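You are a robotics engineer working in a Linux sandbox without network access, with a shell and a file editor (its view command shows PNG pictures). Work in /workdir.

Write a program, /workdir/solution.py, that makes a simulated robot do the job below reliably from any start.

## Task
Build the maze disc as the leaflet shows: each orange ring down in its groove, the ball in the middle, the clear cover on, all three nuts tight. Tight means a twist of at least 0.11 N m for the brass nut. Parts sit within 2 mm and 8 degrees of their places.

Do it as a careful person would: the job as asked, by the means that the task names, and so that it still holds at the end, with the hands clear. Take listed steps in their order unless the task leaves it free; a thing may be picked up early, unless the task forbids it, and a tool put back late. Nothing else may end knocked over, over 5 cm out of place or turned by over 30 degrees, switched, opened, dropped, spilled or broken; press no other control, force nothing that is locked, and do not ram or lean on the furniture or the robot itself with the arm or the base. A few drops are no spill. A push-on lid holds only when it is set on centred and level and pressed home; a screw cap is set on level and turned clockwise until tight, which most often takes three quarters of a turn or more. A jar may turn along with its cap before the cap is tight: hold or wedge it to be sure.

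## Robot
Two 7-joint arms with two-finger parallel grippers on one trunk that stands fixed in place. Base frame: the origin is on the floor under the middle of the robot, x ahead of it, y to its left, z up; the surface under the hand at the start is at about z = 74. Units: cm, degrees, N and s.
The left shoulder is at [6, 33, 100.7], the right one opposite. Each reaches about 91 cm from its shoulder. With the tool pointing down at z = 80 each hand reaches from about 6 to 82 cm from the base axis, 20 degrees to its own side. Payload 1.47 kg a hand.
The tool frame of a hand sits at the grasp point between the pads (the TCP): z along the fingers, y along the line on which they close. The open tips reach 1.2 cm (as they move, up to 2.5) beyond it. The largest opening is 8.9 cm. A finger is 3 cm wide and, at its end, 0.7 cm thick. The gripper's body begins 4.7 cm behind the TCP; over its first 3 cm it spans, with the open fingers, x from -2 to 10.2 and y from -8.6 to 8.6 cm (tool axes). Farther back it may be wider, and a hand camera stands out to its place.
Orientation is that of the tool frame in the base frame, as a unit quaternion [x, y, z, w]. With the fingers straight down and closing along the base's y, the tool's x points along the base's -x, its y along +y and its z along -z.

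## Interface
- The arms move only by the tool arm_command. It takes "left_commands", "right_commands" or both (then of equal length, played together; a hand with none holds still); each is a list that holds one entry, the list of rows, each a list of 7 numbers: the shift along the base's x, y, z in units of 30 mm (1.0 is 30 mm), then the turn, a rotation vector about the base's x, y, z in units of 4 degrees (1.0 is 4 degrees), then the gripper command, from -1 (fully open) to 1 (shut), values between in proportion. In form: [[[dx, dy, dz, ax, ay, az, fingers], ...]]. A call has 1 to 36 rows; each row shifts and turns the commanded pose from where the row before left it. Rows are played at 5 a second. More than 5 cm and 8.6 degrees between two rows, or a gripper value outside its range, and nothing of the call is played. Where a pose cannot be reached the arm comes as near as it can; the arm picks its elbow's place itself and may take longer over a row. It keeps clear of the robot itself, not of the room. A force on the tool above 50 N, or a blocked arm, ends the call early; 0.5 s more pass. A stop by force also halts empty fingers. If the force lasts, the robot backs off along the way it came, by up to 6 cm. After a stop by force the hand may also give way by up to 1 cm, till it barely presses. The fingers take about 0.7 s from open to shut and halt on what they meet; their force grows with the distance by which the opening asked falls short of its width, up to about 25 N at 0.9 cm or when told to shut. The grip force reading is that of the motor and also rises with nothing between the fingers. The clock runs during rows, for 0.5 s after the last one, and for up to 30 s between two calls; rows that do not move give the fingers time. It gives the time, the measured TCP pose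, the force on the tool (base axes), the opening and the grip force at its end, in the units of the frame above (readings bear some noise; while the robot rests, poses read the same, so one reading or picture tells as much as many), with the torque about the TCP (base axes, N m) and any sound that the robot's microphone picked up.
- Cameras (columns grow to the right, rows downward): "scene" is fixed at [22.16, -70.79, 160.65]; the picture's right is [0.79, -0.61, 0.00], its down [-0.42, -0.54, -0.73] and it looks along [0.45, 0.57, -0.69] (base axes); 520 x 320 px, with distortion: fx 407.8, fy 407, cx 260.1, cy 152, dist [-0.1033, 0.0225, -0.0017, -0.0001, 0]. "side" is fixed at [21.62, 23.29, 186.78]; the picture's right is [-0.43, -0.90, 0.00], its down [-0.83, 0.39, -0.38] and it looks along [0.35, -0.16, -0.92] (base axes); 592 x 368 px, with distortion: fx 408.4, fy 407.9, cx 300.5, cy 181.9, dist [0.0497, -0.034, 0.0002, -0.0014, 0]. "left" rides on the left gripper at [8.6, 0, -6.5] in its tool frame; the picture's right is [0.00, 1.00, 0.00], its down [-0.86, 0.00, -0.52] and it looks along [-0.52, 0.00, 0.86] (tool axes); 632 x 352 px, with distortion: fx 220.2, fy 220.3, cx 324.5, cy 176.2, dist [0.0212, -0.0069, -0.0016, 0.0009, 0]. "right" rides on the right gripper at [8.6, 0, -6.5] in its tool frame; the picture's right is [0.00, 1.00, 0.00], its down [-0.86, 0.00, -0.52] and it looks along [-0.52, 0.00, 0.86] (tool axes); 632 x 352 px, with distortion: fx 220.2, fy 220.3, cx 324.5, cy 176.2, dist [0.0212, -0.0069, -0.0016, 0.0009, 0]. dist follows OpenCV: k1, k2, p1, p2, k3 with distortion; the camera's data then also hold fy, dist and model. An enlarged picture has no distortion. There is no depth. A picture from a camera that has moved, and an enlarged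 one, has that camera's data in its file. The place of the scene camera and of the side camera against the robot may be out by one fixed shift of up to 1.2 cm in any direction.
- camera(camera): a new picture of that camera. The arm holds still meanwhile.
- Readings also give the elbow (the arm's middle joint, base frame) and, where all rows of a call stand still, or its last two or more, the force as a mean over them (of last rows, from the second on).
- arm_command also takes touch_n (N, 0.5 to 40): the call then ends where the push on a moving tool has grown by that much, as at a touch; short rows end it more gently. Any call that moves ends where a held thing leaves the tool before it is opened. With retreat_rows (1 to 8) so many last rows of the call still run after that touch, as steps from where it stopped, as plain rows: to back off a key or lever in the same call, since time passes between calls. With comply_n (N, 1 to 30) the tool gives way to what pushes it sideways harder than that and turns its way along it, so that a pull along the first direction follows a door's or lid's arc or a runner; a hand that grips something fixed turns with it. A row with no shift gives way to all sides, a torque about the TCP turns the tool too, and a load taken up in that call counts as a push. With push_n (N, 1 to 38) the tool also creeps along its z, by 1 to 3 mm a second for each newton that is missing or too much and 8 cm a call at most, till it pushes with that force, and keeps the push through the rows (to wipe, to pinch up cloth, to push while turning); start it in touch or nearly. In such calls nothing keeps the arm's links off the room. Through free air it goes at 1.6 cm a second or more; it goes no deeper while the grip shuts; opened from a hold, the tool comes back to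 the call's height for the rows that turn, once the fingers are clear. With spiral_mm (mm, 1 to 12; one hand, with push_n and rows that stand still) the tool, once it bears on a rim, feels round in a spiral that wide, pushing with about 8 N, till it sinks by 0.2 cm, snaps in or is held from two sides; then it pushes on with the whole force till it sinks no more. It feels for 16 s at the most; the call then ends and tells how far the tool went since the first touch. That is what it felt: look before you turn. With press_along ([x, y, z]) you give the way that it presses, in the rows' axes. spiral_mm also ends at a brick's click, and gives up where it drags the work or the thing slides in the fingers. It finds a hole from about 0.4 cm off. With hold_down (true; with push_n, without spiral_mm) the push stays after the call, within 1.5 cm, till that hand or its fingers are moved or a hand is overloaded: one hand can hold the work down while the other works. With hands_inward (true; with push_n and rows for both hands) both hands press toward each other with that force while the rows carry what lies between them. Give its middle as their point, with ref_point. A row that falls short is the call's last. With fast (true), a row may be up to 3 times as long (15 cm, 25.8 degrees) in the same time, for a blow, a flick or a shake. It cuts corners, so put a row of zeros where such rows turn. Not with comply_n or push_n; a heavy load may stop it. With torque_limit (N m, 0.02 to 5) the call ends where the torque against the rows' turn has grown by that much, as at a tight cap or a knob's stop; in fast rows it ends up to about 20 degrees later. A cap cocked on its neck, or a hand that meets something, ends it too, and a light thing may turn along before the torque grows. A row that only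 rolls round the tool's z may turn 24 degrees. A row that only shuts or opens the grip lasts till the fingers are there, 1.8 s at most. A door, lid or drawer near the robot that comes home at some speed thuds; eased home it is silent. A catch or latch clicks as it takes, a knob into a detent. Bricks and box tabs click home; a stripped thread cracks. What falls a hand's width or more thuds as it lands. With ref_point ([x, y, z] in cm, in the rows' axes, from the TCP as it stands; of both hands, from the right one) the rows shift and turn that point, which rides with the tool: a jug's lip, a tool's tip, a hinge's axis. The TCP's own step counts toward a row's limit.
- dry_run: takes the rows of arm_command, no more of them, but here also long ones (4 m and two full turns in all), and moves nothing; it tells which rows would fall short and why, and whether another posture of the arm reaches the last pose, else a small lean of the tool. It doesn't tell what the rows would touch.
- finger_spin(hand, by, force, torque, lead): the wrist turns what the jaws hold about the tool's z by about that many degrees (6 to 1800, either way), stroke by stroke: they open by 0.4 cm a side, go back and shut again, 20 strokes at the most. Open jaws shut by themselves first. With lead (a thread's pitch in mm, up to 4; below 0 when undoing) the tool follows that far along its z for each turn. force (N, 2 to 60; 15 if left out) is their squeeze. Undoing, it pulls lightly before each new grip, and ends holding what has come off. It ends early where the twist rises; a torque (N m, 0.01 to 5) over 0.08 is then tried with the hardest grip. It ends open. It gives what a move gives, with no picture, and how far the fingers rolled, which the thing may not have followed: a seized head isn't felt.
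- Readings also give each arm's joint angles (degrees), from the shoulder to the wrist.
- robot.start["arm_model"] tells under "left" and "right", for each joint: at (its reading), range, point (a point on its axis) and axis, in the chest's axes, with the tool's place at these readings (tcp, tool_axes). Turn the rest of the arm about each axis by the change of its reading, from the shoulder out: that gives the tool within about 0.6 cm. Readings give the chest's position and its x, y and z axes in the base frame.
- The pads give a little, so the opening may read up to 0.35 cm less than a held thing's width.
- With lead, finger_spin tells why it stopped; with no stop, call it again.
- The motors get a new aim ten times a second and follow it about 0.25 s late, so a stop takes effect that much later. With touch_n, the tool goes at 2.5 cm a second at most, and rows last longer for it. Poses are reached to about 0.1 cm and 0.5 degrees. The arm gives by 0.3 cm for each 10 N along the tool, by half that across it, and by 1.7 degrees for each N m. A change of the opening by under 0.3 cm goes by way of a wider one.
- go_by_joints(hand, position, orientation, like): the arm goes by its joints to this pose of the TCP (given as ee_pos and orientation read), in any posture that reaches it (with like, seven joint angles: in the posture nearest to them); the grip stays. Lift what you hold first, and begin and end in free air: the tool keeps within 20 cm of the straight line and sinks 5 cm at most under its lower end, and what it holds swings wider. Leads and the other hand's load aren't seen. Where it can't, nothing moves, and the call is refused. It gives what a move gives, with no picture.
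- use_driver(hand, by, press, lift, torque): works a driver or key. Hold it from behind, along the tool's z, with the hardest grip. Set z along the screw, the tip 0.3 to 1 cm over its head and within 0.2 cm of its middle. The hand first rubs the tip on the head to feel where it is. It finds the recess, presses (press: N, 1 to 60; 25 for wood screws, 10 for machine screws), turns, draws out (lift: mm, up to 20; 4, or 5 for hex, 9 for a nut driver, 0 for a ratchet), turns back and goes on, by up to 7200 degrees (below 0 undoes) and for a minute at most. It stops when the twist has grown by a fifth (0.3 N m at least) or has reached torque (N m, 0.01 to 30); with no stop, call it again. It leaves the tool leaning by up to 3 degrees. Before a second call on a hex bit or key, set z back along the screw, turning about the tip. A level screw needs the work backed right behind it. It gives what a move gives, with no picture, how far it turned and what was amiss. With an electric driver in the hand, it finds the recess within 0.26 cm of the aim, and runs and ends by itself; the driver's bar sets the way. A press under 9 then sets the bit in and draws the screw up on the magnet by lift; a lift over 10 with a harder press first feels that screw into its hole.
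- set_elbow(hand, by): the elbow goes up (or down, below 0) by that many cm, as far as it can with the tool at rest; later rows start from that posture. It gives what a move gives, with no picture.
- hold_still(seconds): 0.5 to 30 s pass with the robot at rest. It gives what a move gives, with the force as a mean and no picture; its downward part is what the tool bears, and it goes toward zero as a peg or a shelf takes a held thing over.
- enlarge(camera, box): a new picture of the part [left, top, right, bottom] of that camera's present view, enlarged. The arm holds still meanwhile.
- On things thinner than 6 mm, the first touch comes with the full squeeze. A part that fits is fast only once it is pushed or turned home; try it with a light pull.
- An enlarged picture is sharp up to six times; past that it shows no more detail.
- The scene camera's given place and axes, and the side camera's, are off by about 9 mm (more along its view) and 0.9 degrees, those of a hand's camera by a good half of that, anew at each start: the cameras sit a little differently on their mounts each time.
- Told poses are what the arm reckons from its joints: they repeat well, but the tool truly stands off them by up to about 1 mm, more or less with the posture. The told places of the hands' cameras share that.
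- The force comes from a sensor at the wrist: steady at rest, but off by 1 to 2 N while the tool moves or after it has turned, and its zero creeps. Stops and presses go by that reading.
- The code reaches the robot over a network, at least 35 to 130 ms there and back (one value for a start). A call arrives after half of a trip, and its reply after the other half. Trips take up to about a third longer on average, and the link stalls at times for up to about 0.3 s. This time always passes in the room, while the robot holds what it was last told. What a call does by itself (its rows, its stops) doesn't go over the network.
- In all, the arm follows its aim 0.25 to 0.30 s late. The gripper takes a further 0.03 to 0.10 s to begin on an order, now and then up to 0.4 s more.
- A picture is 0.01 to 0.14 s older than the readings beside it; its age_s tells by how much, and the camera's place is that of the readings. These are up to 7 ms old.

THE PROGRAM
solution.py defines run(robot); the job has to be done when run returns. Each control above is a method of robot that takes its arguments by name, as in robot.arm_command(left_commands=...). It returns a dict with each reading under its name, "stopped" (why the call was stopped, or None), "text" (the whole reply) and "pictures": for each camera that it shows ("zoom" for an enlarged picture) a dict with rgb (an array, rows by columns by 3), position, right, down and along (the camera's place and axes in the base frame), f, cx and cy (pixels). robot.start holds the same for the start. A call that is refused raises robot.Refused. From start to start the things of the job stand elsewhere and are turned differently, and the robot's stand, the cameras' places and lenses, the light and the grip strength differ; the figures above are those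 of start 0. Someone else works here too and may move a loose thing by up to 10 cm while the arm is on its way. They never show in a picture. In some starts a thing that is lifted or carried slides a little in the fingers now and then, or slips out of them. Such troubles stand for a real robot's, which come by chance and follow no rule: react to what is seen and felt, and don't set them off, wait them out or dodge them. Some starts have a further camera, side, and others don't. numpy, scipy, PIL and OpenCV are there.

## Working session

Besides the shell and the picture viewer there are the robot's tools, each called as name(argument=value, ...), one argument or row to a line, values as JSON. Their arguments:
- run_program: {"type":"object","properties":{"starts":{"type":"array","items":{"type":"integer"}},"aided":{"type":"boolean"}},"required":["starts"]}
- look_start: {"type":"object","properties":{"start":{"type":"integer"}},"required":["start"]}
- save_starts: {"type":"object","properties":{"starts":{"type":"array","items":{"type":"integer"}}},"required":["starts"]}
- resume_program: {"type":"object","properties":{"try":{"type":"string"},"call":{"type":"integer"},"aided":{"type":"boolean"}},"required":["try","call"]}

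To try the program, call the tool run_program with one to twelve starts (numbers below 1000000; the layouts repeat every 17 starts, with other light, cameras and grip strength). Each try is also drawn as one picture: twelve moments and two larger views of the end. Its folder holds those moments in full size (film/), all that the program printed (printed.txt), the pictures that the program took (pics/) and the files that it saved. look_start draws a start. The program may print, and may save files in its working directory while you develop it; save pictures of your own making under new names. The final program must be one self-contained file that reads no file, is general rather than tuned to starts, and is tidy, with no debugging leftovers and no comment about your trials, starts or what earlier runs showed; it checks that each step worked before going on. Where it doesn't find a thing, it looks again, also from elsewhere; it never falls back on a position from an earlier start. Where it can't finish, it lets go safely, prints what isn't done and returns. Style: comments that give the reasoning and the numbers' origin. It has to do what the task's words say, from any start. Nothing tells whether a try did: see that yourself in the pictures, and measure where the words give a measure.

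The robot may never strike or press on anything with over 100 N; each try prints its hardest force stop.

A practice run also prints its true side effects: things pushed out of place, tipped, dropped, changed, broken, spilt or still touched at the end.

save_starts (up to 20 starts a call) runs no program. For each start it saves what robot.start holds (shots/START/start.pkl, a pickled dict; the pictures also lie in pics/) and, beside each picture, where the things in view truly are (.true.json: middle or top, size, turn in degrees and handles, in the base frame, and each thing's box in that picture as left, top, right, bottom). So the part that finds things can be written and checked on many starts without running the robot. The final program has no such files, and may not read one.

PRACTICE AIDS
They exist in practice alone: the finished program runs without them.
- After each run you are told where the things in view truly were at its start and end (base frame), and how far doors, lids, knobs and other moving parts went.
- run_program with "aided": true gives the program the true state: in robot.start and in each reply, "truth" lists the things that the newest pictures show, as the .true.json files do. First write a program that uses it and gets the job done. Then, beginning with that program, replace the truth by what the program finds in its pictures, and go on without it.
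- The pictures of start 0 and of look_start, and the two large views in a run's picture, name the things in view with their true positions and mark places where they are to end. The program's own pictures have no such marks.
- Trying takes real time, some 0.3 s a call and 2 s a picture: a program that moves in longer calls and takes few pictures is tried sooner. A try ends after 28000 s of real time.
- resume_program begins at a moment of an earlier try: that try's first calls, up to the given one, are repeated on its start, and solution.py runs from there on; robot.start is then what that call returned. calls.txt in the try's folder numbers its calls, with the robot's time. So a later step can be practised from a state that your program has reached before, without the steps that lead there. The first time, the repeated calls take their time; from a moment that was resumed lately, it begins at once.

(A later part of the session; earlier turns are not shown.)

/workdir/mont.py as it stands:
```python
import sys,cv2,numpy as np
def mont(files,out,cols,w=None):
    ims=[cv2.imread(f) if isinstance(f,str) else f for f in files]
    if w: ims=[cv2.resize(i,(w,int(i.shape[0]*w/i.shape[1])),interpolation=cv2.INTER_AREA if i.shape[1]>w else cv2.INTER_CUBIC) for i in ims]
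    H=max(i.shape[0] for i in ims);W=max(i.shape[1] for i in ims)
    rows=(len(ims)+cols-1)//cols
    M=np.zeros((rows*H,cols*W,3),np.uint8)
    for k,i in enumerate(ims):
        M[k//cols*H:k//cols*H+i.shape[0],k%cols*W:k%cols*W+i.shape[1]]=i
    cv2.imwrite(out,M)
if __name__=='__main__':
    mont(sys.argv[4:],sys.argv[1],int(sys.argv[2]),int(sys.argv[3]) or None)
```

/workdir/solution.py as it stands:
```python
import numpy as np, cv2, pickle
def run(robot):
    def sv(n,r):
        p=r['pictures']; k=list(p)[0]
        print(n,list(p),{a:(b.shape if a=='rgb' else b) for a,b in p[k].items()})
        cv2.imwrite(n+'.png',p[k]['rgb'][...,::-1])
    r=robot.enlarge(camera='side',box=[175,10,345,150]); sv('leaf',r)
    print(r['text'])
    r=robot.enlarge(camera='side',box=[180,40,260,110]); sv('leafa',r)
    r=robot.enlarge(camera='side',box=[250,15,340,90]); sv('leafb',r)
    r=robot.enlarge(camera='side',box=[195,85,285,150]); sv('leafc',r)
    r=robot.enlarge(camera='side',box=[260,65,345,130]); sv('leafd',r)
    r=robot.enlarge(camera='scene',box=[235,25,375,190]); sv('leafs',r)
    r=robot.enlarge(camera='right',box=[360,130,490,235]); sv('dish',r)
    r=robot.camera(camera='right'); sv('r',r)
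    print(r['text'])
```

View /tmp/m.png

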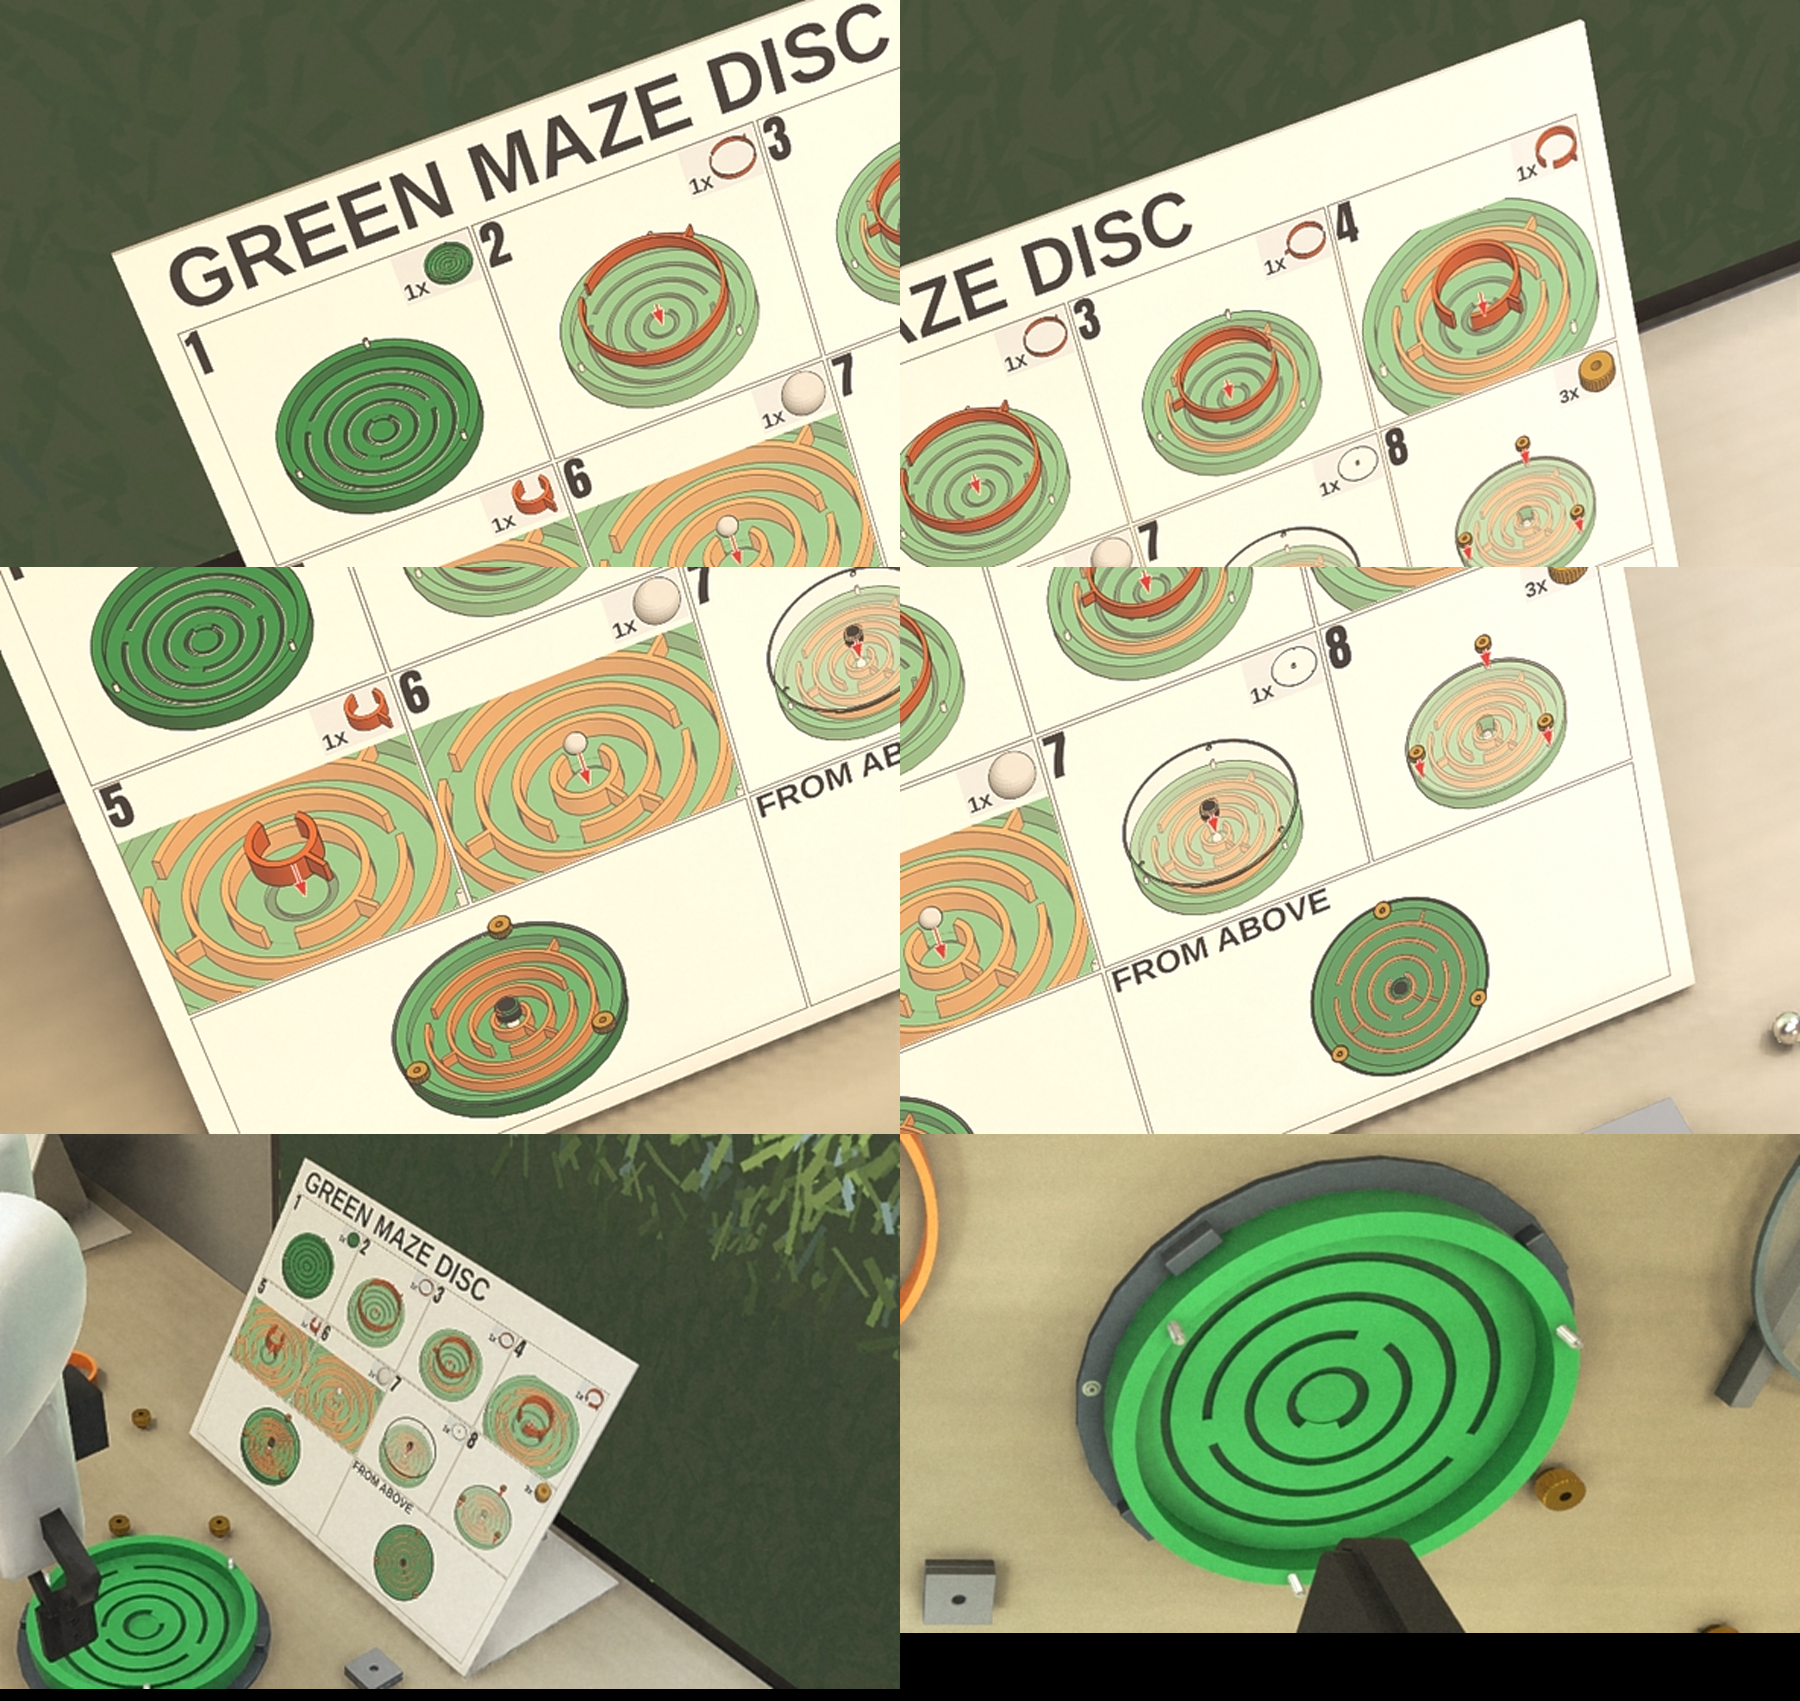

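```bash
cd /workdir; mkdir -p dev; cat > dev/base.py <<'E'
import numpy as np, cv2, pickle, json, time
from scipy.spatial.transform import Rotation as Rot
DOWN=np.diag([-1.,1,-1])
def Rz(a): return Rot.from_euler('z',a,degrees=True).as_matrix()
def Ry(a): return Rot.from_euler('y',a,degrees=True).as_matrix()
def Rx(a): return Rot.from_euler('x',a,degrees=True).as_matrix()
def ori(yaw=0,tilt=0): return Rz(yaw)@Ry(-tilt)@DOWN
class B:
    def __init__(s,robot):
        s.r=robot; s.last=robot.start; s.g={'left':-1,'right':-1}; s.log=[]
    def pose(s,h):
        return np.array(s.last[h+'_ee_pos']),Rot.from_quat(s.last[h+'_orientation']).as_matrix()
    def move(s,h,p,R=None,step=3.,turn=7,g=None,tail=0,**kw):
        p0,R0=s.pose(h)
        if R is None: R=R0
        if g is not None: s.g[h]=g
        d=np.array(p,float)-p0; w=Rot.from_matrix(R@R0.T).as_rotvec(degrees=True)
        n=int(max(1,np.ceil(np.linalg.norm(d)/step),np.ceil(np.linalg.norm(w)/turn)))
        rows=[[*(d/n/3),*(w/n/4),s.g[h]]]*n+[[0,0,0,0,0,0,s.g[h]]]*tail
        rows=[[float(x) for x in r] for r in rows]
        for i in range(0,len(rows),36):
            t=time.time()
            s.last=s.r.arm_command(**{h+'_commands':[rows[i:i+36]]},**kw)
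            if s.last['stopped']: break
        p1,R1=s.pose(h)
        print('move',h,np.round(p,2),'err',np.round(p1-p,2),np.round(Rot.from_matrix(R1@R.T).as_rotvec(degrees=True),2),'F',s.last[h+'_ft_force'],'gap',s.last[h+'_finger_gap'],s.last[h+'_grip_force'],'j',s.last[h+'_joint angles'],s.last['stopped'],list(s.last.get('pictures',{})),'%.1f'%(time.time()-t))
        return s.last
    def pic(s,c,name,box=None):
        t=time.time()
        r=s.r.camera(camera=c) if box is None else s.r.enlarge(camera=c,box=[int(b) for b in box])
        p=list(r['pictures'].values())[0]
        p=dict(p); p['cam']=c; p['read']={k:v for k,v in s.last.items() if k not in('pictures','text','arm_model')}
        pickle.dump(p,open(name+'.pkl','wb')); cv2.imwrite(name+'.png',p['rgb'][...,::-1])
        return p
    def zoom_at(s,c,name,P,mag):
        p,R=s.pose(c)
        C=p+R@[8.6,0,-6.5]; d=np.array(P)-C
        a=np.array([-.5166,0,.8562]); dn=np.array([-.8562,0,-.5166]); d=R.T@d
        f=s.r.start['pictures'][c]; H,W=f['rgb'].shape[:2]
        u=f['cx']+f['f']*d[1]/(d@a); v=f['cy']+f['f']*(d@dn)/(d@a)
        w,h=W/mag/2,H/mag/2
        u=np.clip(u,w,W-w); v=np.clip(v,h,H-h)
        return s.pic(c,name,[u-w,v-h,u+w,v+h])
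E
cat > mk.sh <<'E'
#!/bin/bash
cat dev/base.py $1 > solution.py
E
chmod +x mk.sh
cat > dev/e1.py <<'E'
def run(robot):
    b=B(robot)
    D=np.array([60.5,2,76])
    r=b.move('right',[42,-30,108],ori())
    print(r['text']); print([k for k in r])
    # camera straight above the dish
    for i,(yaw,tilt,dist) in enumerate([(0,-31,26),(0,0,22),(45,0,22),(90,0,22),(135,0,22),(180,0,22),(90,20,24),(60,-20,24),(0,20,24),(-25,0,22)]):
        R=ori(yaw,tilt)
        p=D-R@(np.array([8.6,0,-6.5])+dist*np.array([-.5166,0,.8562]))
        b.move('left',p,R,tail=1)
        b.pic('left',f'd{i}')
        b.zoom_at('left',f'dz{i}',D,1.6)
    r=robot.dry_run(left_commands=[[[10,0,0,0,0,0,-1]]]); print(r['text'],list(r))
    b.move('left',[60.5,2,84],ori(0),tail=1)
    for i,P in enumerate([[60.5,2,75.5],[55,2,75.5],[55.7,10,77],[55.7,-6,77],[70,2,77]]):
        b.zoom_at('left',f'c{i}',P,5)
    b.pic('left','c')
    b.move('left',[50,-5,100],ori(90),g=0,tail=2)
    b.zoom_at('right','f0',[50,-5,101],4)
    b.move('left',[50,-5,100],ori(0),g=0,tail=2)
    b.zoom_at('right','f1',[50,-5,101],4)
    b.pic('right','f')
E
./mk.sh dev/e1.py
```

```text
(no output)
```

run_program(
  starts=[0],
  aided=true,
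)

```text
start 0: the program ran to its end; ended at 36 s after 44 calls; force stops 0; side effects: none; picture: runs/003_start0/film.png
truly, at the start (base frame, cm): smallest maze ring middle [38.8, -2.4, 74.9], turned 154.0 degrees; small maze ring middle [73.7, 38.8, 74.9], turned -110.0 degrees; large maze ring middle [72.8, -37.9, 74.9], turned -28.0 degrees; largest maze ring middle [52.2, -23.5, 74.9], turned -21.0 degrees; steel ball middle [76.3, -21.2, 74.6], turned 94.0 degrees; clear cover middle [50.4, 28.2, 76.1], turned -4.0 degrees; brass nut middle [76.6, 27.7, 74.7], turned 146.0 degrees; brass nut middle [66.0, 14.9, 74.7], turned 161.0 degrees; brass nut middle [73.5, 9.0, 74.7], turned 151.0 degrees; cover rest middle [55.0, 27.0, 74.6], turned -91.0 degrees; maze dish middle [60.5, 2.0, 76.4], turned -90.0 degrees
truly, at the end (base frame, cm): smallest maze ring middle [38.8, -2.4, 74.9], turned 154.0 degrees; small maze ring middle [73.7, 38.8, 74.9], turned -110.0 degrees; large maze ring middle [72.8, -37.9, 74.9], turned -28.0 degrees; largest maze ring middle [52.2, -23.5, 74.9], turned -21.0 degrees; steel ball middle [76.3, -21.2, 74.6], turned 94.0 degrees; clear cover middle [50.4, 28.2, 76.1], turned -4.0 degrees; brass nut middle [76.6, 27.7, 74.7], turned 146.0 degrees; brass nut middle [66.0, 14.9, 74.7], turned 161.0 degrees; brass nut middle [73.5, 9.0, 74.7], turned 151.0 degrees; maze dish middle [60.5, 2.0, 76.4], turned -90.0 degrees; ball holder middle [73.5, -14.0, 74.6], turned -90.0 degrees; cover rest middle [55.0, 27.0, 74.6], turned -91.0 degrees; leaflet middle [89.1, 2.0, 87.3], turned -90.0 degrees
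 "right joints allow a turn about the tool's z of", 'chest position', 'chest axes', 'truth', 'pictures']
move left [64.48  2.   92.  ] err [-5.06  2.88  1.74] [ 0.1  -7.82 -0.5 ] F [-0.9, -0.5, 0.0] gap 8.89 0.1 j [30.6, 64.5, -34.1, 23.6, 38.0, 117.6, -160.8] None [] 1.6
move left [57.73  2.   88.34] err [ 0.11  0.12 -0.11] [-0.34  0.46  0.57] F [0.0, 0.4, 0.0] gap 8.89 0.1 j [67.8, 41.2, -50.4, 88.0, 34.0, 67.3, -168.7] None [] 1.2
move left [5.854e+01 4.000e-02 8.834e+01] err [-0.06 -0.    0.08] [-0.11 -0.04 -0.23] F [-0.4, 0.4, 0.2] gap 8.89 0.1 j [70.9, 48.1, -57.3, 82.5, 41.2, 71.9, -125.6] None [] 1.5
move left [60.5  -0.77 88.34] err [ 0.08 -0.04 -0.03] [ 0.24  0.08 -0.16] F [-0.6, 0.4, 0.3] gap 8.89 0.1 j [67.9, 55.0, -60.8, 73.6, 46.9, 77.5, -81.3] None [] 1.8
move left [6.246e+01 4.000e-02 8.834e+01] err [ 0.02 -0.05  0.02] [ 0.11 -0.04  0.08] F [-0.4, 0.0, -0.2] gap 8.89 0.0 j [65.9, 60.3, -66.4, 68.6, 53.5, 81.7, -38.6] None [] 2.0
move left [63.27  2.   88.34] err [-0.04  0.06  0.01] [-0.11 -0.23  0.11] F [-0.4, 0.0, -0.3] gap 8.89 0.1 j [66.1, 62.6, -71.2, 70.0, 57.8, 83.4, 2.7] None [] 1.3
move left [60.5  -6.37 87.9 ] err [0.76 2.64 0.25] [-4.9  -4.7  25.73] F [-0.9, -0.2, 0.2] gap 8.89 0.1 j [44.7, 73.8, -51.8, 19.0, 38.0, 103.8, -35.5] None [] 2.6
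move left [61.12  3.07 90.5 ] err [ 0.03 -0.    0.01] [-0.07 -0.27 -0.42] F [-0.3, -0.1, -0.5] gap 8.89 0.1 j [49.9, 44.1, -44.0, 75.6, 48.9, 81.2, -119.7] None [] 1.9
move left [52.13  2.   87.9 ] err [-0.07 -0.07 -0.04] [-0.06  0.08  0.34] F [-0.2, 0.8, -0.1] gap 8.89 0.0 j [93.5, 24.6, -58.7, 121.4, 16.1, 30.4, -152.4] None [] 1.7
move left [57.99  3.17 88.34] err [0.07 0.03 0.08] [ 0.04 -0.36  0.04] F [-0.4, 0.5, -0.1] gap 8.89 0.0 j [30.5, 29.1, -0.7, 91.4, 0.1, 59.3, -175.3] None [] 1.1
left hand would fall short: row 1 (row 1: joint 7 at its end (1 is at the shoulder); short by 17.3 cm and 0.0 degrees; no clear posture reaches the last pose from here) ['stopped', 'text', 'left hand would fall short', 'truth', 'pictures']
move left [60.5  2.  84. ] err [-0.03 -0.02 -0.11] [0.   0.46 0.  ] F [-0.2, 0.4, 0.0] gap 8.89 0.0 j [32.7, 38.2, -4.1, 84.4, 3.2, 57.9, -152.2] None [] 1.0
move left [ 50  -5 100] err [-0.04 -0.02  0.06] [ 0.16 -0.16 -0.08] F [-1.0, 0.3, -0.4] gap 4.39 0.1 j [54.7, 21.8, -17.3, 84.0, 6.4, 75.1, -53.2] None [] 2.0
move left [ 50  -5 100] err [-0.02 -0.05  0.02] [-0.11 -0.11 -0.11] F [-0.5, 0.1, 0.0] gap 4.39 0.0 j [46.1, 21.1, -6.6, 84.1, 2.4, 74.8, -140.7] None [] 2.0
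```

```bash
cd /workdir/runs/003_start0; head -c 1800 printed.txt; head -20 calls.txt | cut -c1-200; python3 ../../mont.py /tmp/m.png 3 0 d0.png dz0.png dz1.png dz3.png c.png c0.png c1.png c2.png c4.png f0.png f1.png f.png
```

```text
move right [ 42 -30 108] err [-0.05 -0.07 -0.06] [ 0.   -0.11  0.23] F [-0.3, -0.2, -0.1] gap 8.89 0.0 j [73.0, -40.6, -47.3, 119.2, -28.6, 90.8, -147.1] None [] 0.9
clock: 1.4
left_ee_pos: [43.96, 14.36, 99.26]
left_orientation: [0.0, 1.0, 0.001, 0.0]
left_ft_force: [-0.6, 0.4, 0.1]
left_wrist_torque: [-0.06, -0.09, 0.0]
left_finger_gap: 8.89
left_grip_force: 0.0
left_joint angles: [79.6, -15.4, -48.9, 122.9, -12.5, 67.8, -143.5]
left_elbow: [9.1, 38.1, 129.91]
right_ee_pos: [41.95, -30.07, 107.94]
right_orientation: [-0.002, 1.0, 0.0, 0.001]
right_ft_force: [-0.3, -0.2, -0.1]
right_wrist_torque: [0.03, -0.03, -0.01]
right_finger_gap: 8.89
right_grip_force: 0.0
right_joint angles: [73.0, -40.6, -47.3, 119.2, -28.6, 90.8, -147.1]
right_elbow: [4.9, -49.8, 125.3]
right joints allow a turn about the tool's z of: [350.0, -70.0]
chest position: [-0.0, 0.01, 100.71]
chest axes: [[1.0, 0.0, 0.0001], [0.0, 1.0, 0.0], [-0.0001, 0.0, 1.0]]
['stopped', 'text', 'clock', 'left_ee_pos', 'left_orientation', 'left_ft_force', 'left_wrist_torque', 'left_finger_gap', 'left_grip_force', 'left_joint angles', 'left_elbow', 'right_ee_pos', 'right_orientation', 'right_ft_force', 'right_wrist_torque', 'right_finger_gap', 'right_grip_force', 'right_joint angles', 'right_elbow', "right joints allow a turn about the tool's z of", 'chest position', 'chest axes', 'truth', 'pictures']
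move left [64.48  2.   92.  ] err [-5.06  2.88  1.74] [ 0.1  -7.82 -0.5 ] F [-0.9, -0.5, 0.0] gap 8.89 0.1 j [30.6, 64.5, -34.1, 23.6, 38.0, 117.6, -160.8] None [] 1.6
move left [57.73  2.   88.34] err [ 0.11  0.12 -0.11] [-0.34  0.46  0.57] F [0.0, 0.4, 0.0] gap 8.89 0.1 j [67.8, 41.2, -50.4, 88.0, 34.0, 67.3, -168.7] None [] 1.2
move left [5.854e+01 4.000e-02 8.834e+01] err [-0.06 -0.    0.08] [-0.11 -0.04 -0.23] F [1 1.4 s arm_command
2 3.5 s arm_command
3 3.6 s camera
4 3.7 s enlarge
5 5.5 s arm_command
6 5.5 s camera
7 5.7 s enlarge
8 7.9 s arm_command
9 8.0 s camera
10 8.1 s enlarge
11 10.3 s arm_command
12 10.4 s camera
13 10.5 s enlarge
14 12.7 s arm_command
15 12.8 s camera
16 12.9 s enlarge
17 15.1 s arm_command
18 15.2 s camera
19 15.3 s enlarge
20 18.2 s arm_command
```

View /tmp/m.png

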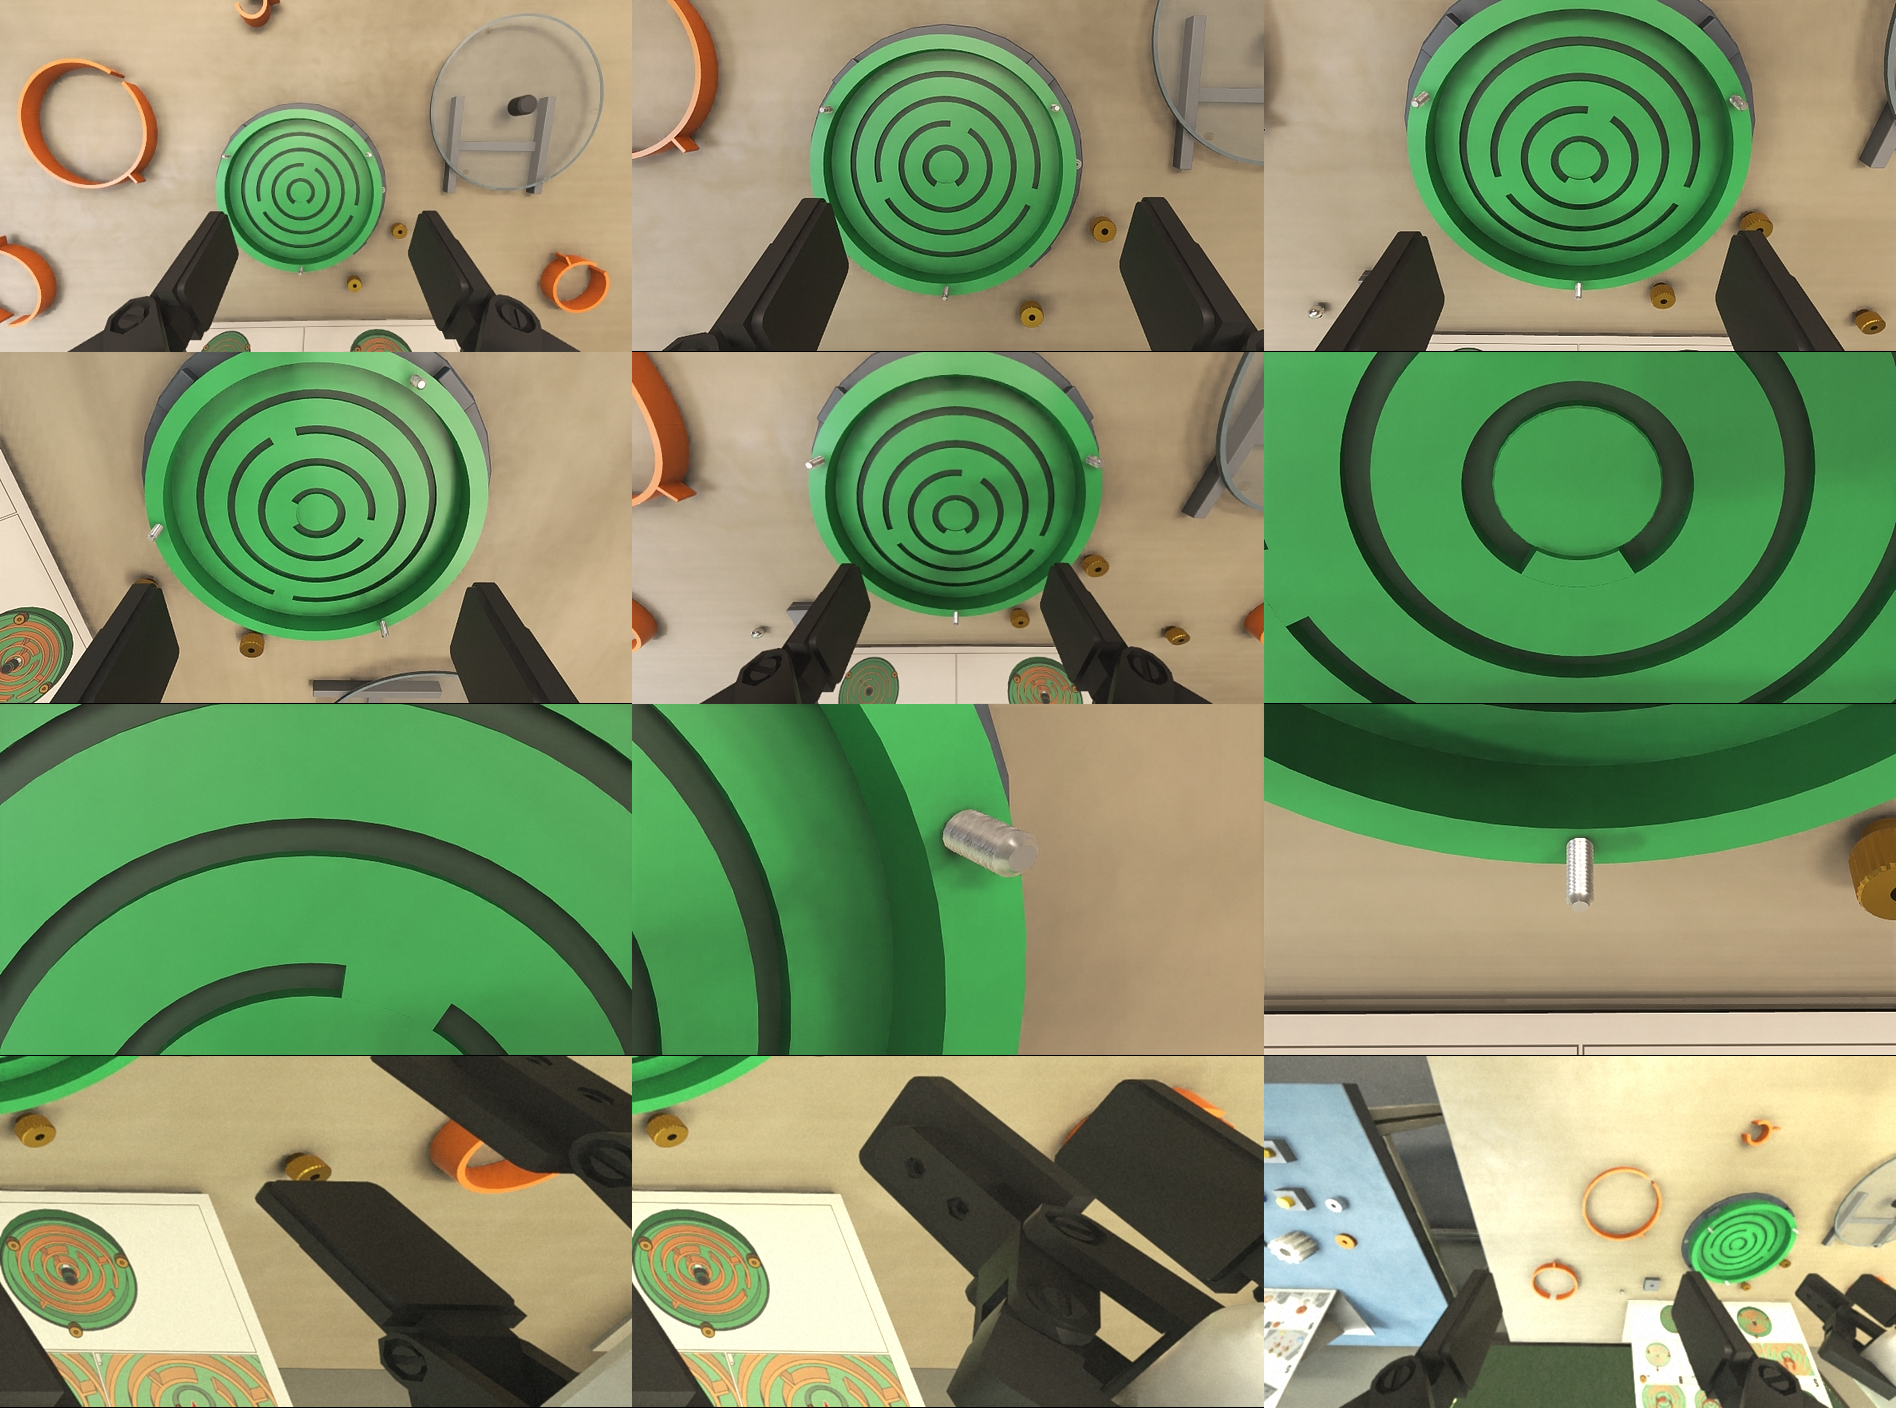

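```bash
cd /workdir; cat > dev/vis.py <<'E'
import numpy as np, cv2, pickle
from scipy.spatial.transform import Rotation as Rot
from scipy.optimize import least_squares
from scipy.ndimage import map_coordinates, gaussian_filter1d
class View:
    def __init__(s,p):
        s.p=p; s.rgb=p['rgb']; s.C0=np.array(p['position'],float)
        M=np.array([p['right'],p['down'],p['along']]).T; U,_,Vt=np.linalg.svd(M); s.R0=U@Vt
        s.f=np.array([p['f'],p.get('fy',p['f'])]); s.c=np.array([p['cx'],p['cy']]); s.dist=np.array(p.get('dist',np.zeros(5)),float)
        s.cal=np.zeros(6); s.off=0
    def pose(s,cal=None):
        cal=s.cal if cal is None else cal
        return s.C0+s.R0@cal[:3], s.R0@Rot.from_rotvec(cal[3:],degrees=True).as_matrix()
    def proj(s,P,cal=None):
        C,R=s.pose(cal); q=(np.atleast_2d(P)-C)@R; x=q[:,0]/q[:,2]; y=q[:,1]/q[:,2]
        k1,k2,p1,p2,k3=s.dist; r=x*x+y*y; g=1+r*(k1+r*(k2+r*k3))
        return np.c_[x*g+2*p1*x*y+p2*(r+2*x*x), y*g+p1*(r+2*y*y)+2*p2*x*y]*s.f+s.c+s.off
    def ray(s,uv):
        C,R=s.pose(); K=np.array([[s.f[0],0,s.c[0]+s.off],[0,s.f[1],s.c[1]+s.off],[0,0,1]])
        n=cv2.undistortPoints(np.array(uv,float).reshape(-1,1,2),K,s.dist).reshape(-1,2)
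        return C,np.c_[n,np.ones(len(n))]@R.T
    def plane(s,uv,z):
        C,d=s.ray(uv); return C+d*((z-C[2])/d[:,2])[:,None]
    def rect(s,c,half,z,res):
        g=np.arange(-half,half,res); X,Y=np.meshgrid(g,g)
        uv=s.proj(np.c_[c[0]+X.ravel(),c[1]-Y.ravel(),np.full(X.size,z)]).astype(np.float32)
        return cv2.remap(s.rgb,uv[:,0].reshape(X.shape),uv[:,1].reshape(X.shape),cv2.INTER_LINEAR)
def load(f): return View(pickle.load(open(f,'rb')))
def match(v,img,P,N,reach,thr=4):
    """edge along projected N; img rises along N"""
    uv=v.proj(P); T=np.cross(N,[0,0,1.]); 
    t=v.proj(P+.01*T)-uv; t/=np.linalg.norm(t,axis=1)[:,None]; n=np.c_[t[:,1],-t[:,0]]
    n*=np.sign(((v.proj(P+.01*N)-uv)*n).sum(1))[:,None]
    s=np.arange(-reach-1,reach+1.01,.5); S=uv[:,None]+n[:,None]*s[None,:,None]
    pr=map_coordinates(img,[S[...,1],S[...,0]],order=1,cval=np.nan)
    g=gaussian_filter1d(pr,1.5,axis=1,order=1)*2; ok=np.isfinite(g).all(1); g=np.nan_to_num(g)
    k=g[:,2:-2].argmax(1)+2; i=np.arange(len(k)); a,b,c=g[i,k-1],g[i,k],g[i,k+1]
    ok&=(b>thr)&(b>=a)&(b>=c); d=s[k]+.25*(a-c)/np.minimum(a-2*b+c,-1e-6)
    return uv+n*d[:,None],n,ok
E
cat > dev/m1.py <<'E'
from vis import *
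import sys; sys.path.insert(0,'..'); from mont import mont
V=[load(f'../runs/003_start0/dz{i}.pkl') for i in (0,1,3,5)]
ims=[v.rect([60.5,2],12,75.3,.05)[...,::-1].copy() for v in V[:2]]
for im in ims:
    for r in range(1,11): cv2.circle(im,(240,240),r*20,(0,0,255),1)
mont(ims,'/tmp/m.png',2)
E
cd dev; python3 m1.py
```

```text
(no output)
```

View /tmp/m.png

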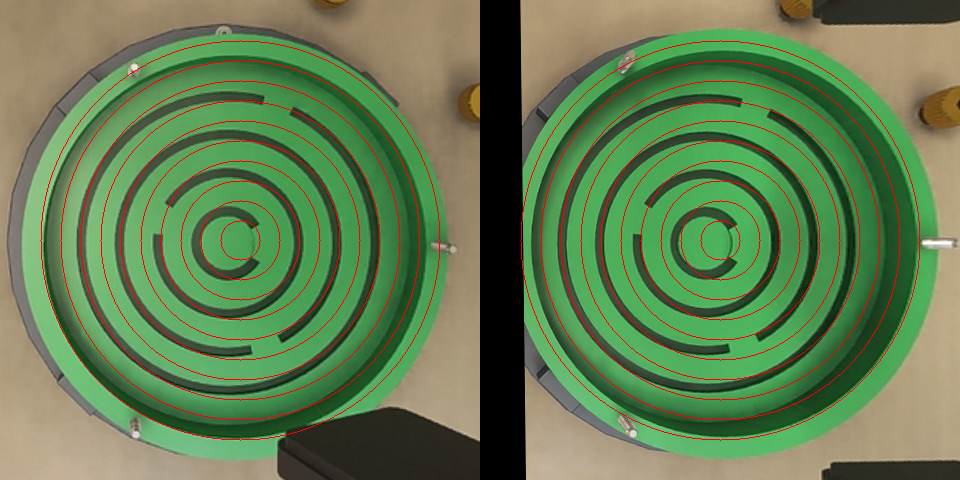

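```bash
cd /workdir/dev; cat > m2.py <<'E'
from vis import *
import sys; sys.path.insert(0,'..'); from mont import mont
np.set_printoptions(precision=3,suppress=True,linewidth=200)
run='../runs/003_start0/'
V=[load(run+f'dz{i}.pkl') for i in range(10)]+[load(run+f'c{i}.pkl') for i in range(5)]
br=[0,165,-70,70]
def ring(c,r,z,a): 
    a=np.radians(a); N=np.c_[np.cos(a),np.sin(a),0*a]; return np.array([c[0],c[1],z])+r*N,N
# params: cal6, cx,cy,z, 8 radii, rim z, rim in, rim out, off
x=np.r_[-0.0,0.5,0,0,0,0, 60.5,2,75.3, 1.35,1.78,3.22,3.65,5.1,5.52,6.97,7.4, 76.6,8.9,10,0]
def edges(x):
    E=[]
    for k in range(4):
        a=br[k]+np.arange(0,360,3.); hw=np.degrees(1.1/x[9+2*k]); a=a[(a-br[k]>hw)&(a-br[k]<360-hw)]
        E.append((*ring(x[6:8],x[9+2*k],x[8],a),-1,0)); E.append((*ring(x[6:8],x[10+2*k],x[8],a),1,0))
    a=np.arange(0,360,3.)
    E.append((*ring(x[6:8],x[18],x[17],a),1,0)); E.append((*ring(x[6:8],x[19],x[17],a),-1,1))
    return E
def coarse(v):
    im=v.rect([60.5,2],10,75.3,.05)[...,1].astype(np.float32)
    g=np.arange(-8,8,.05); X,Y=np.meshgrid(g,g); r=np.hypot(X,Y)
    T=-sum((abs(r-q)<.22).astype(np.float32) for q in(1.57,3.43,5.3,7.2))
    m=cv2.matchTemplate(im,T,cv2.TM_CCOEFF_NORMED); j,i=np.unravel_index(m.argmax(),m.shape)
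    return np.array([60.5+(i-40)*.05,2-(j-40)*.05,75.3])
U=[v.proj(coarse(v))[0] for v in V[:10]]
s=least_squares(lambda y:np.r_[np.concatenate([v.proj(y[6:9],y[:6])[0]-u for v,u in zip(V,U)]),y[:6],(y[8]-75.3)*5],x[:9]); x[:9]=s.x; print(s.x,s.fun)
for it,reach in enumerate([.2,.15,.12,.1,.1]):
    M=[]
    for v in V:
        v.cal=x[:6]; v.off=x[20]; rgb=v.rgb.astype(float); ch=[rgb[...,1],rgb[...,1]-rgb[...,0]]
        sc=v.f[0]/np.linalg.norm(v.pose()[0]-x[6:9])
        m=[]
        for ei,(P,N,sg,c) in enumerate(edges(x)):
            q,n,ok=match(v,ch[c]*sg,P,N,max(2,reach*sc*(2 if ei>7 and it<3 else 1)),8)
            if ei==8: ok&=((v.pose()[0]-P)*N).sum(1)<0
            if ei==9: ok&=((v.pose()[0]-P)*N).sum(1)<0
            m.append((q,n,ok))
        M.append((m,sc))
    def res(x,per=False):
        E=edges(x0); out=[]
        for v,(m,sc) in zip(V,M):
            v.off=x[20]; o=[]
            for ei,((P,N,_,_),(q,n,ok)) in enumerate(zip(E,m)):
                r=x[9+ei] if ei<8 else x[10+ei]; z=x[8] if ei<8 else x[17]
                P=np.array([x[6],x[7],z])+r*N
                o.append((((v.proj(P,x[:6])-q)*n).sum(1)/sc*10)[ok])
            out.append(np.concatenate(o))
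        return out if per else np.concatenate(out)
    x0=x.copy(); s=least_squares(res,x,loss='soft_l1',f_scale=.15); x=s.x
    print(x); print([f'{len(o)}:{np.median(abs(o)):.2f}' for o in res(x,True)])
np.save('x003.npy',x)
v=V[0]; v.cal=x[:6]
for v in V[:4]:
  v.cal=x[:6]; rgb=v.rgb[...,1].astype(float)
  for k in range(4):
    a=np.arange(0,360,.1)+br[k]-180; P,N=ring(x[6:8],(x[9+2*k]+x[10+2*k])/2,x[8],a); uv=v.proj(P)
    pr=map_coordinates(rgb,[uv[:,1],uv[:,0]],order=1); t=(pr[1800]+np.median(pr))/2
    i=1800;j=1800
    while pr[i]>t:i-=1
    while pr[j]>t:j+=1
    print(k,'%.1f %.1f mid %.1f w %.1f'%(a[i],a[j],(a[i]+a[j])/2,a[j]-a[i]),end=' | ')
  print()
E
python3 m2.py
```

```text
[ 0.066  0.524  0.295 -0.2    0.12   0.333 60.394  1.979 75.506] [ 0.24  -0.074  0.046  0.185 -0.343 -0.052 -0.147  0.591  0.099  0.084  0.056  0.298  0.59  -0.794 -0.573  0.449  0.043 -0.073  0.006 -0.577  0.066  0.524  0.295 -0.2    0.12   0.333  1.029]
[ 0.103  0.664  0.007  0.241 -0.141  0.617 60.406  1.986 75.533  1.335  1.823  3.257  3.718  5.15   5.612  7.043  7.508 77.004  8.972  9.98  -1.072]
['1072:0.25', '1040:0.08', '1038:0.14', '1039:0.16', '1039:0.11', '1039:0.07', '1012:0.20', '1074:0.06', '1002:0.11', '1039:0.19', '378:0.10', '119:0.09', '50:0.04', '51:0.05', '48:0.06']
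[ 0.104  0.66   0.01   0.232 -0.143  0.617 60.406  1.986 75.532  1.335  1.823  3.257  3.718  5.15   5.612  7.042  7.507 77.003  8.972  9.981 -1.062]
['1074:0.26', '1044:0.08', '1043:0.14', '1044:0.17', '1042:0.11', '1044:0.07', '1015:0.20', '1082:0.06', '1005:0.11', '1045:0.19', '380:0.10', '124:0.09', '52:0.05', '55:0.05', '47:0.07']
[ 0.103  0.66   0.008  0.233 -0.141  0.615 60.406  1.986 75.532  1.335  1.823  3.257  3.718  5.15   5.612  7.043  7.507 77.003  8.972  9.982 -1.06 ]
['1073:0.26', '1044:0.08', '1043:0.14', '1043:0.17', '1042:0.11', '1044:0.07', '1015:0.20', '1082:0.05', '1006:0.10', '1044:0.19', '382:0.10', '126:0.09', '52:0.05', '54:0.04', '47:0.07']
[ 0.103  0.66   0.007  0.232 -0.139  0.613 60.406  1.986 75.532  1.335  1.823  3.257  3.718  5.15   5.613  7.043  7.508 77.003  8.972  9.982 -1.053]
['1072:0.26', '1045:0.08', '1044:0.14', '1043:0.17', '1042:0.11', '1044:0.07', '1014:0.21', '1082:0.05', '1005:0.10', '1043:0.19', '382:0.10', '128:0.08', '53:0.05', '54:0.05', '51:0.08']
[ 0.103  0.66   0.007  0.232 -0.139  0.613 60.406  1.986 75.532  1.335  1.823  3.257  3.718  5.15   5.613  7.043  7.508 77.003  8.973  9.982 -1.053]
['1072:0.26', '1045:0.08', '1044:0.14', '1044:0.17', '1042:0.11', '1044:0.07', '1014:0.21', '1082:0.05', '1005:0.10', '1043:0.19', '382:0.10', '128:0.08', '53:0.05', '54:0.05', '51:0.08']
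0 -30.8 29.4 mid -0.7 w 60.2 | 1 147.0 172.5 mid 159.8 w 25.5 | 2 -77.8 -62.2 mid -70.0 w 15.6 | 3 63.7 75.1 mid 69.4 w 11.4 | 
0 -31.5 31.1 mid -0.2 w 62.6 | 1 147.0 171.9 mid 159.4 w 24.9 | 2 -78.5 -62.7 mid -70.6 w 15.8 | 3 63.9 75.5 mid 69.7 w 11.6 | 
0 -31.2 30.8 mid -0.2 w 62.0 | 1 147.0 171.9 mid 159.4 w 24.9 | 2 -78.6 -62.8 mid -70.7 w 15.8 | 3 63.9 75.6 mid 69.8 w 11.7 | 
0 -32.2 29.8 mid -1.2 w 62.0 | 1 147.4 172.4 mid 159.9 w 25.0 | 2 -78.5 -62.8 mid -70.6 w 15.7 | 3 63.7 75.4 mid 69.6 w 11.7 | 
```

```bash
cd /workdir; cat > dev/e2.py <<'E'
def run(robot):
    b=B(robot)
    b.move('right',[42,-40,108],ori())
    def look(name,P,yaw,dist,mag,tilt=0):
        R=ori(yaw,tilt); P=np.array(P)
        p=P-R@(np.array([8.6,0,-6.5])+dist*np.array([-.5166,0,.8562]))
        b.move('left',p,R,tail=1); b.zoom_at('left',name,P,mag)
    for i,yaw in enumerate([0,90,180]):
        look(f'cov{i}',[50.4,28.2,75.6],yaw,21,1.5)
    for i,yaw in enumerate([180,90,0]):
        look(f'nut{i}',[66,14.9,75],yaw,17,6)
    look('r1_0',[73.7,38.8,75],0,17,2.5)
    look('r1_1',[73.7,38.8,75],60,17,2.5)
    for i,yaw in enumerate([0,90,180]):
        look(f'r0_{i}',[38.8,-2.4,75],yaw,17,4)
    for i,yaw in enumerate([45,0]):
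        look(f'r3_{i}',[50,-21,75],yaw,19,1.5)
    b.move('left',[42,12,85],ori(30),tail=1)
    p=np.array([42,12,85.])
    print('small moves')
    for k in range(4): b.move('left',p,ori(30),tail=1)
    for d in ([.03,0,0],[.03,0,0],[.03,0,0],[0,.03,0],[0,.03,0],[0,-.03,0],[0,-.03,0],[0,0,0],[0,0,0]):
        p0=np.array(b.last['left_ee_pos'])
        b.last=robot.arm_command(left_commands=[[[*[x/3 for x in d],0,0,0,-1]]])
        print(d,np.round(b.last['left_ee_pos']-p0,3),b.last['left_orientation'])
    for g in (1,0.6,0.2,-0.2,-.6,-1):
        b.move('left',[42,12,78],ori(30),g=g,tail=3)
        b.zoom_at('left',f'g{g}',[42,12,76.5],2)
        b.move('left',[42,12,74],ori(30),step=.1,touch_n=3)
        print(b.last['left_ee_pos'],b.last['text'].split('\n')[0])
        b.last=robot.hold_still(seconds=.5); print('still',b.last['left_ee_pos'],b.last['left_ft_force'])
    b.move('left',[42,20,100],ori(30))
    def look(name,P,yaw,dist,mag,tilt=0):
        R=ori(yaw,tilt); P=np.array(P)
        p=P-R@(np.array([8.6,0,-6.5])+dist*np.array([-.5166,0,.8562]))
        b.move('right',p,R,tail=1); b.zoom_at('right',name,P,mag)
    look('r2_0',[72.8,-37.9,75],0,18,2)
    look('r2_1',[72.8,-37.9,75],-45,18,2)
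    look('ball0',[76.3,-21.2,74.6],0,17,6)
    look('ball1',[76.3,-21.2,74.6],0,30,3)
E
./mk.sh dev/e2.py
```

```text
(no output)
```

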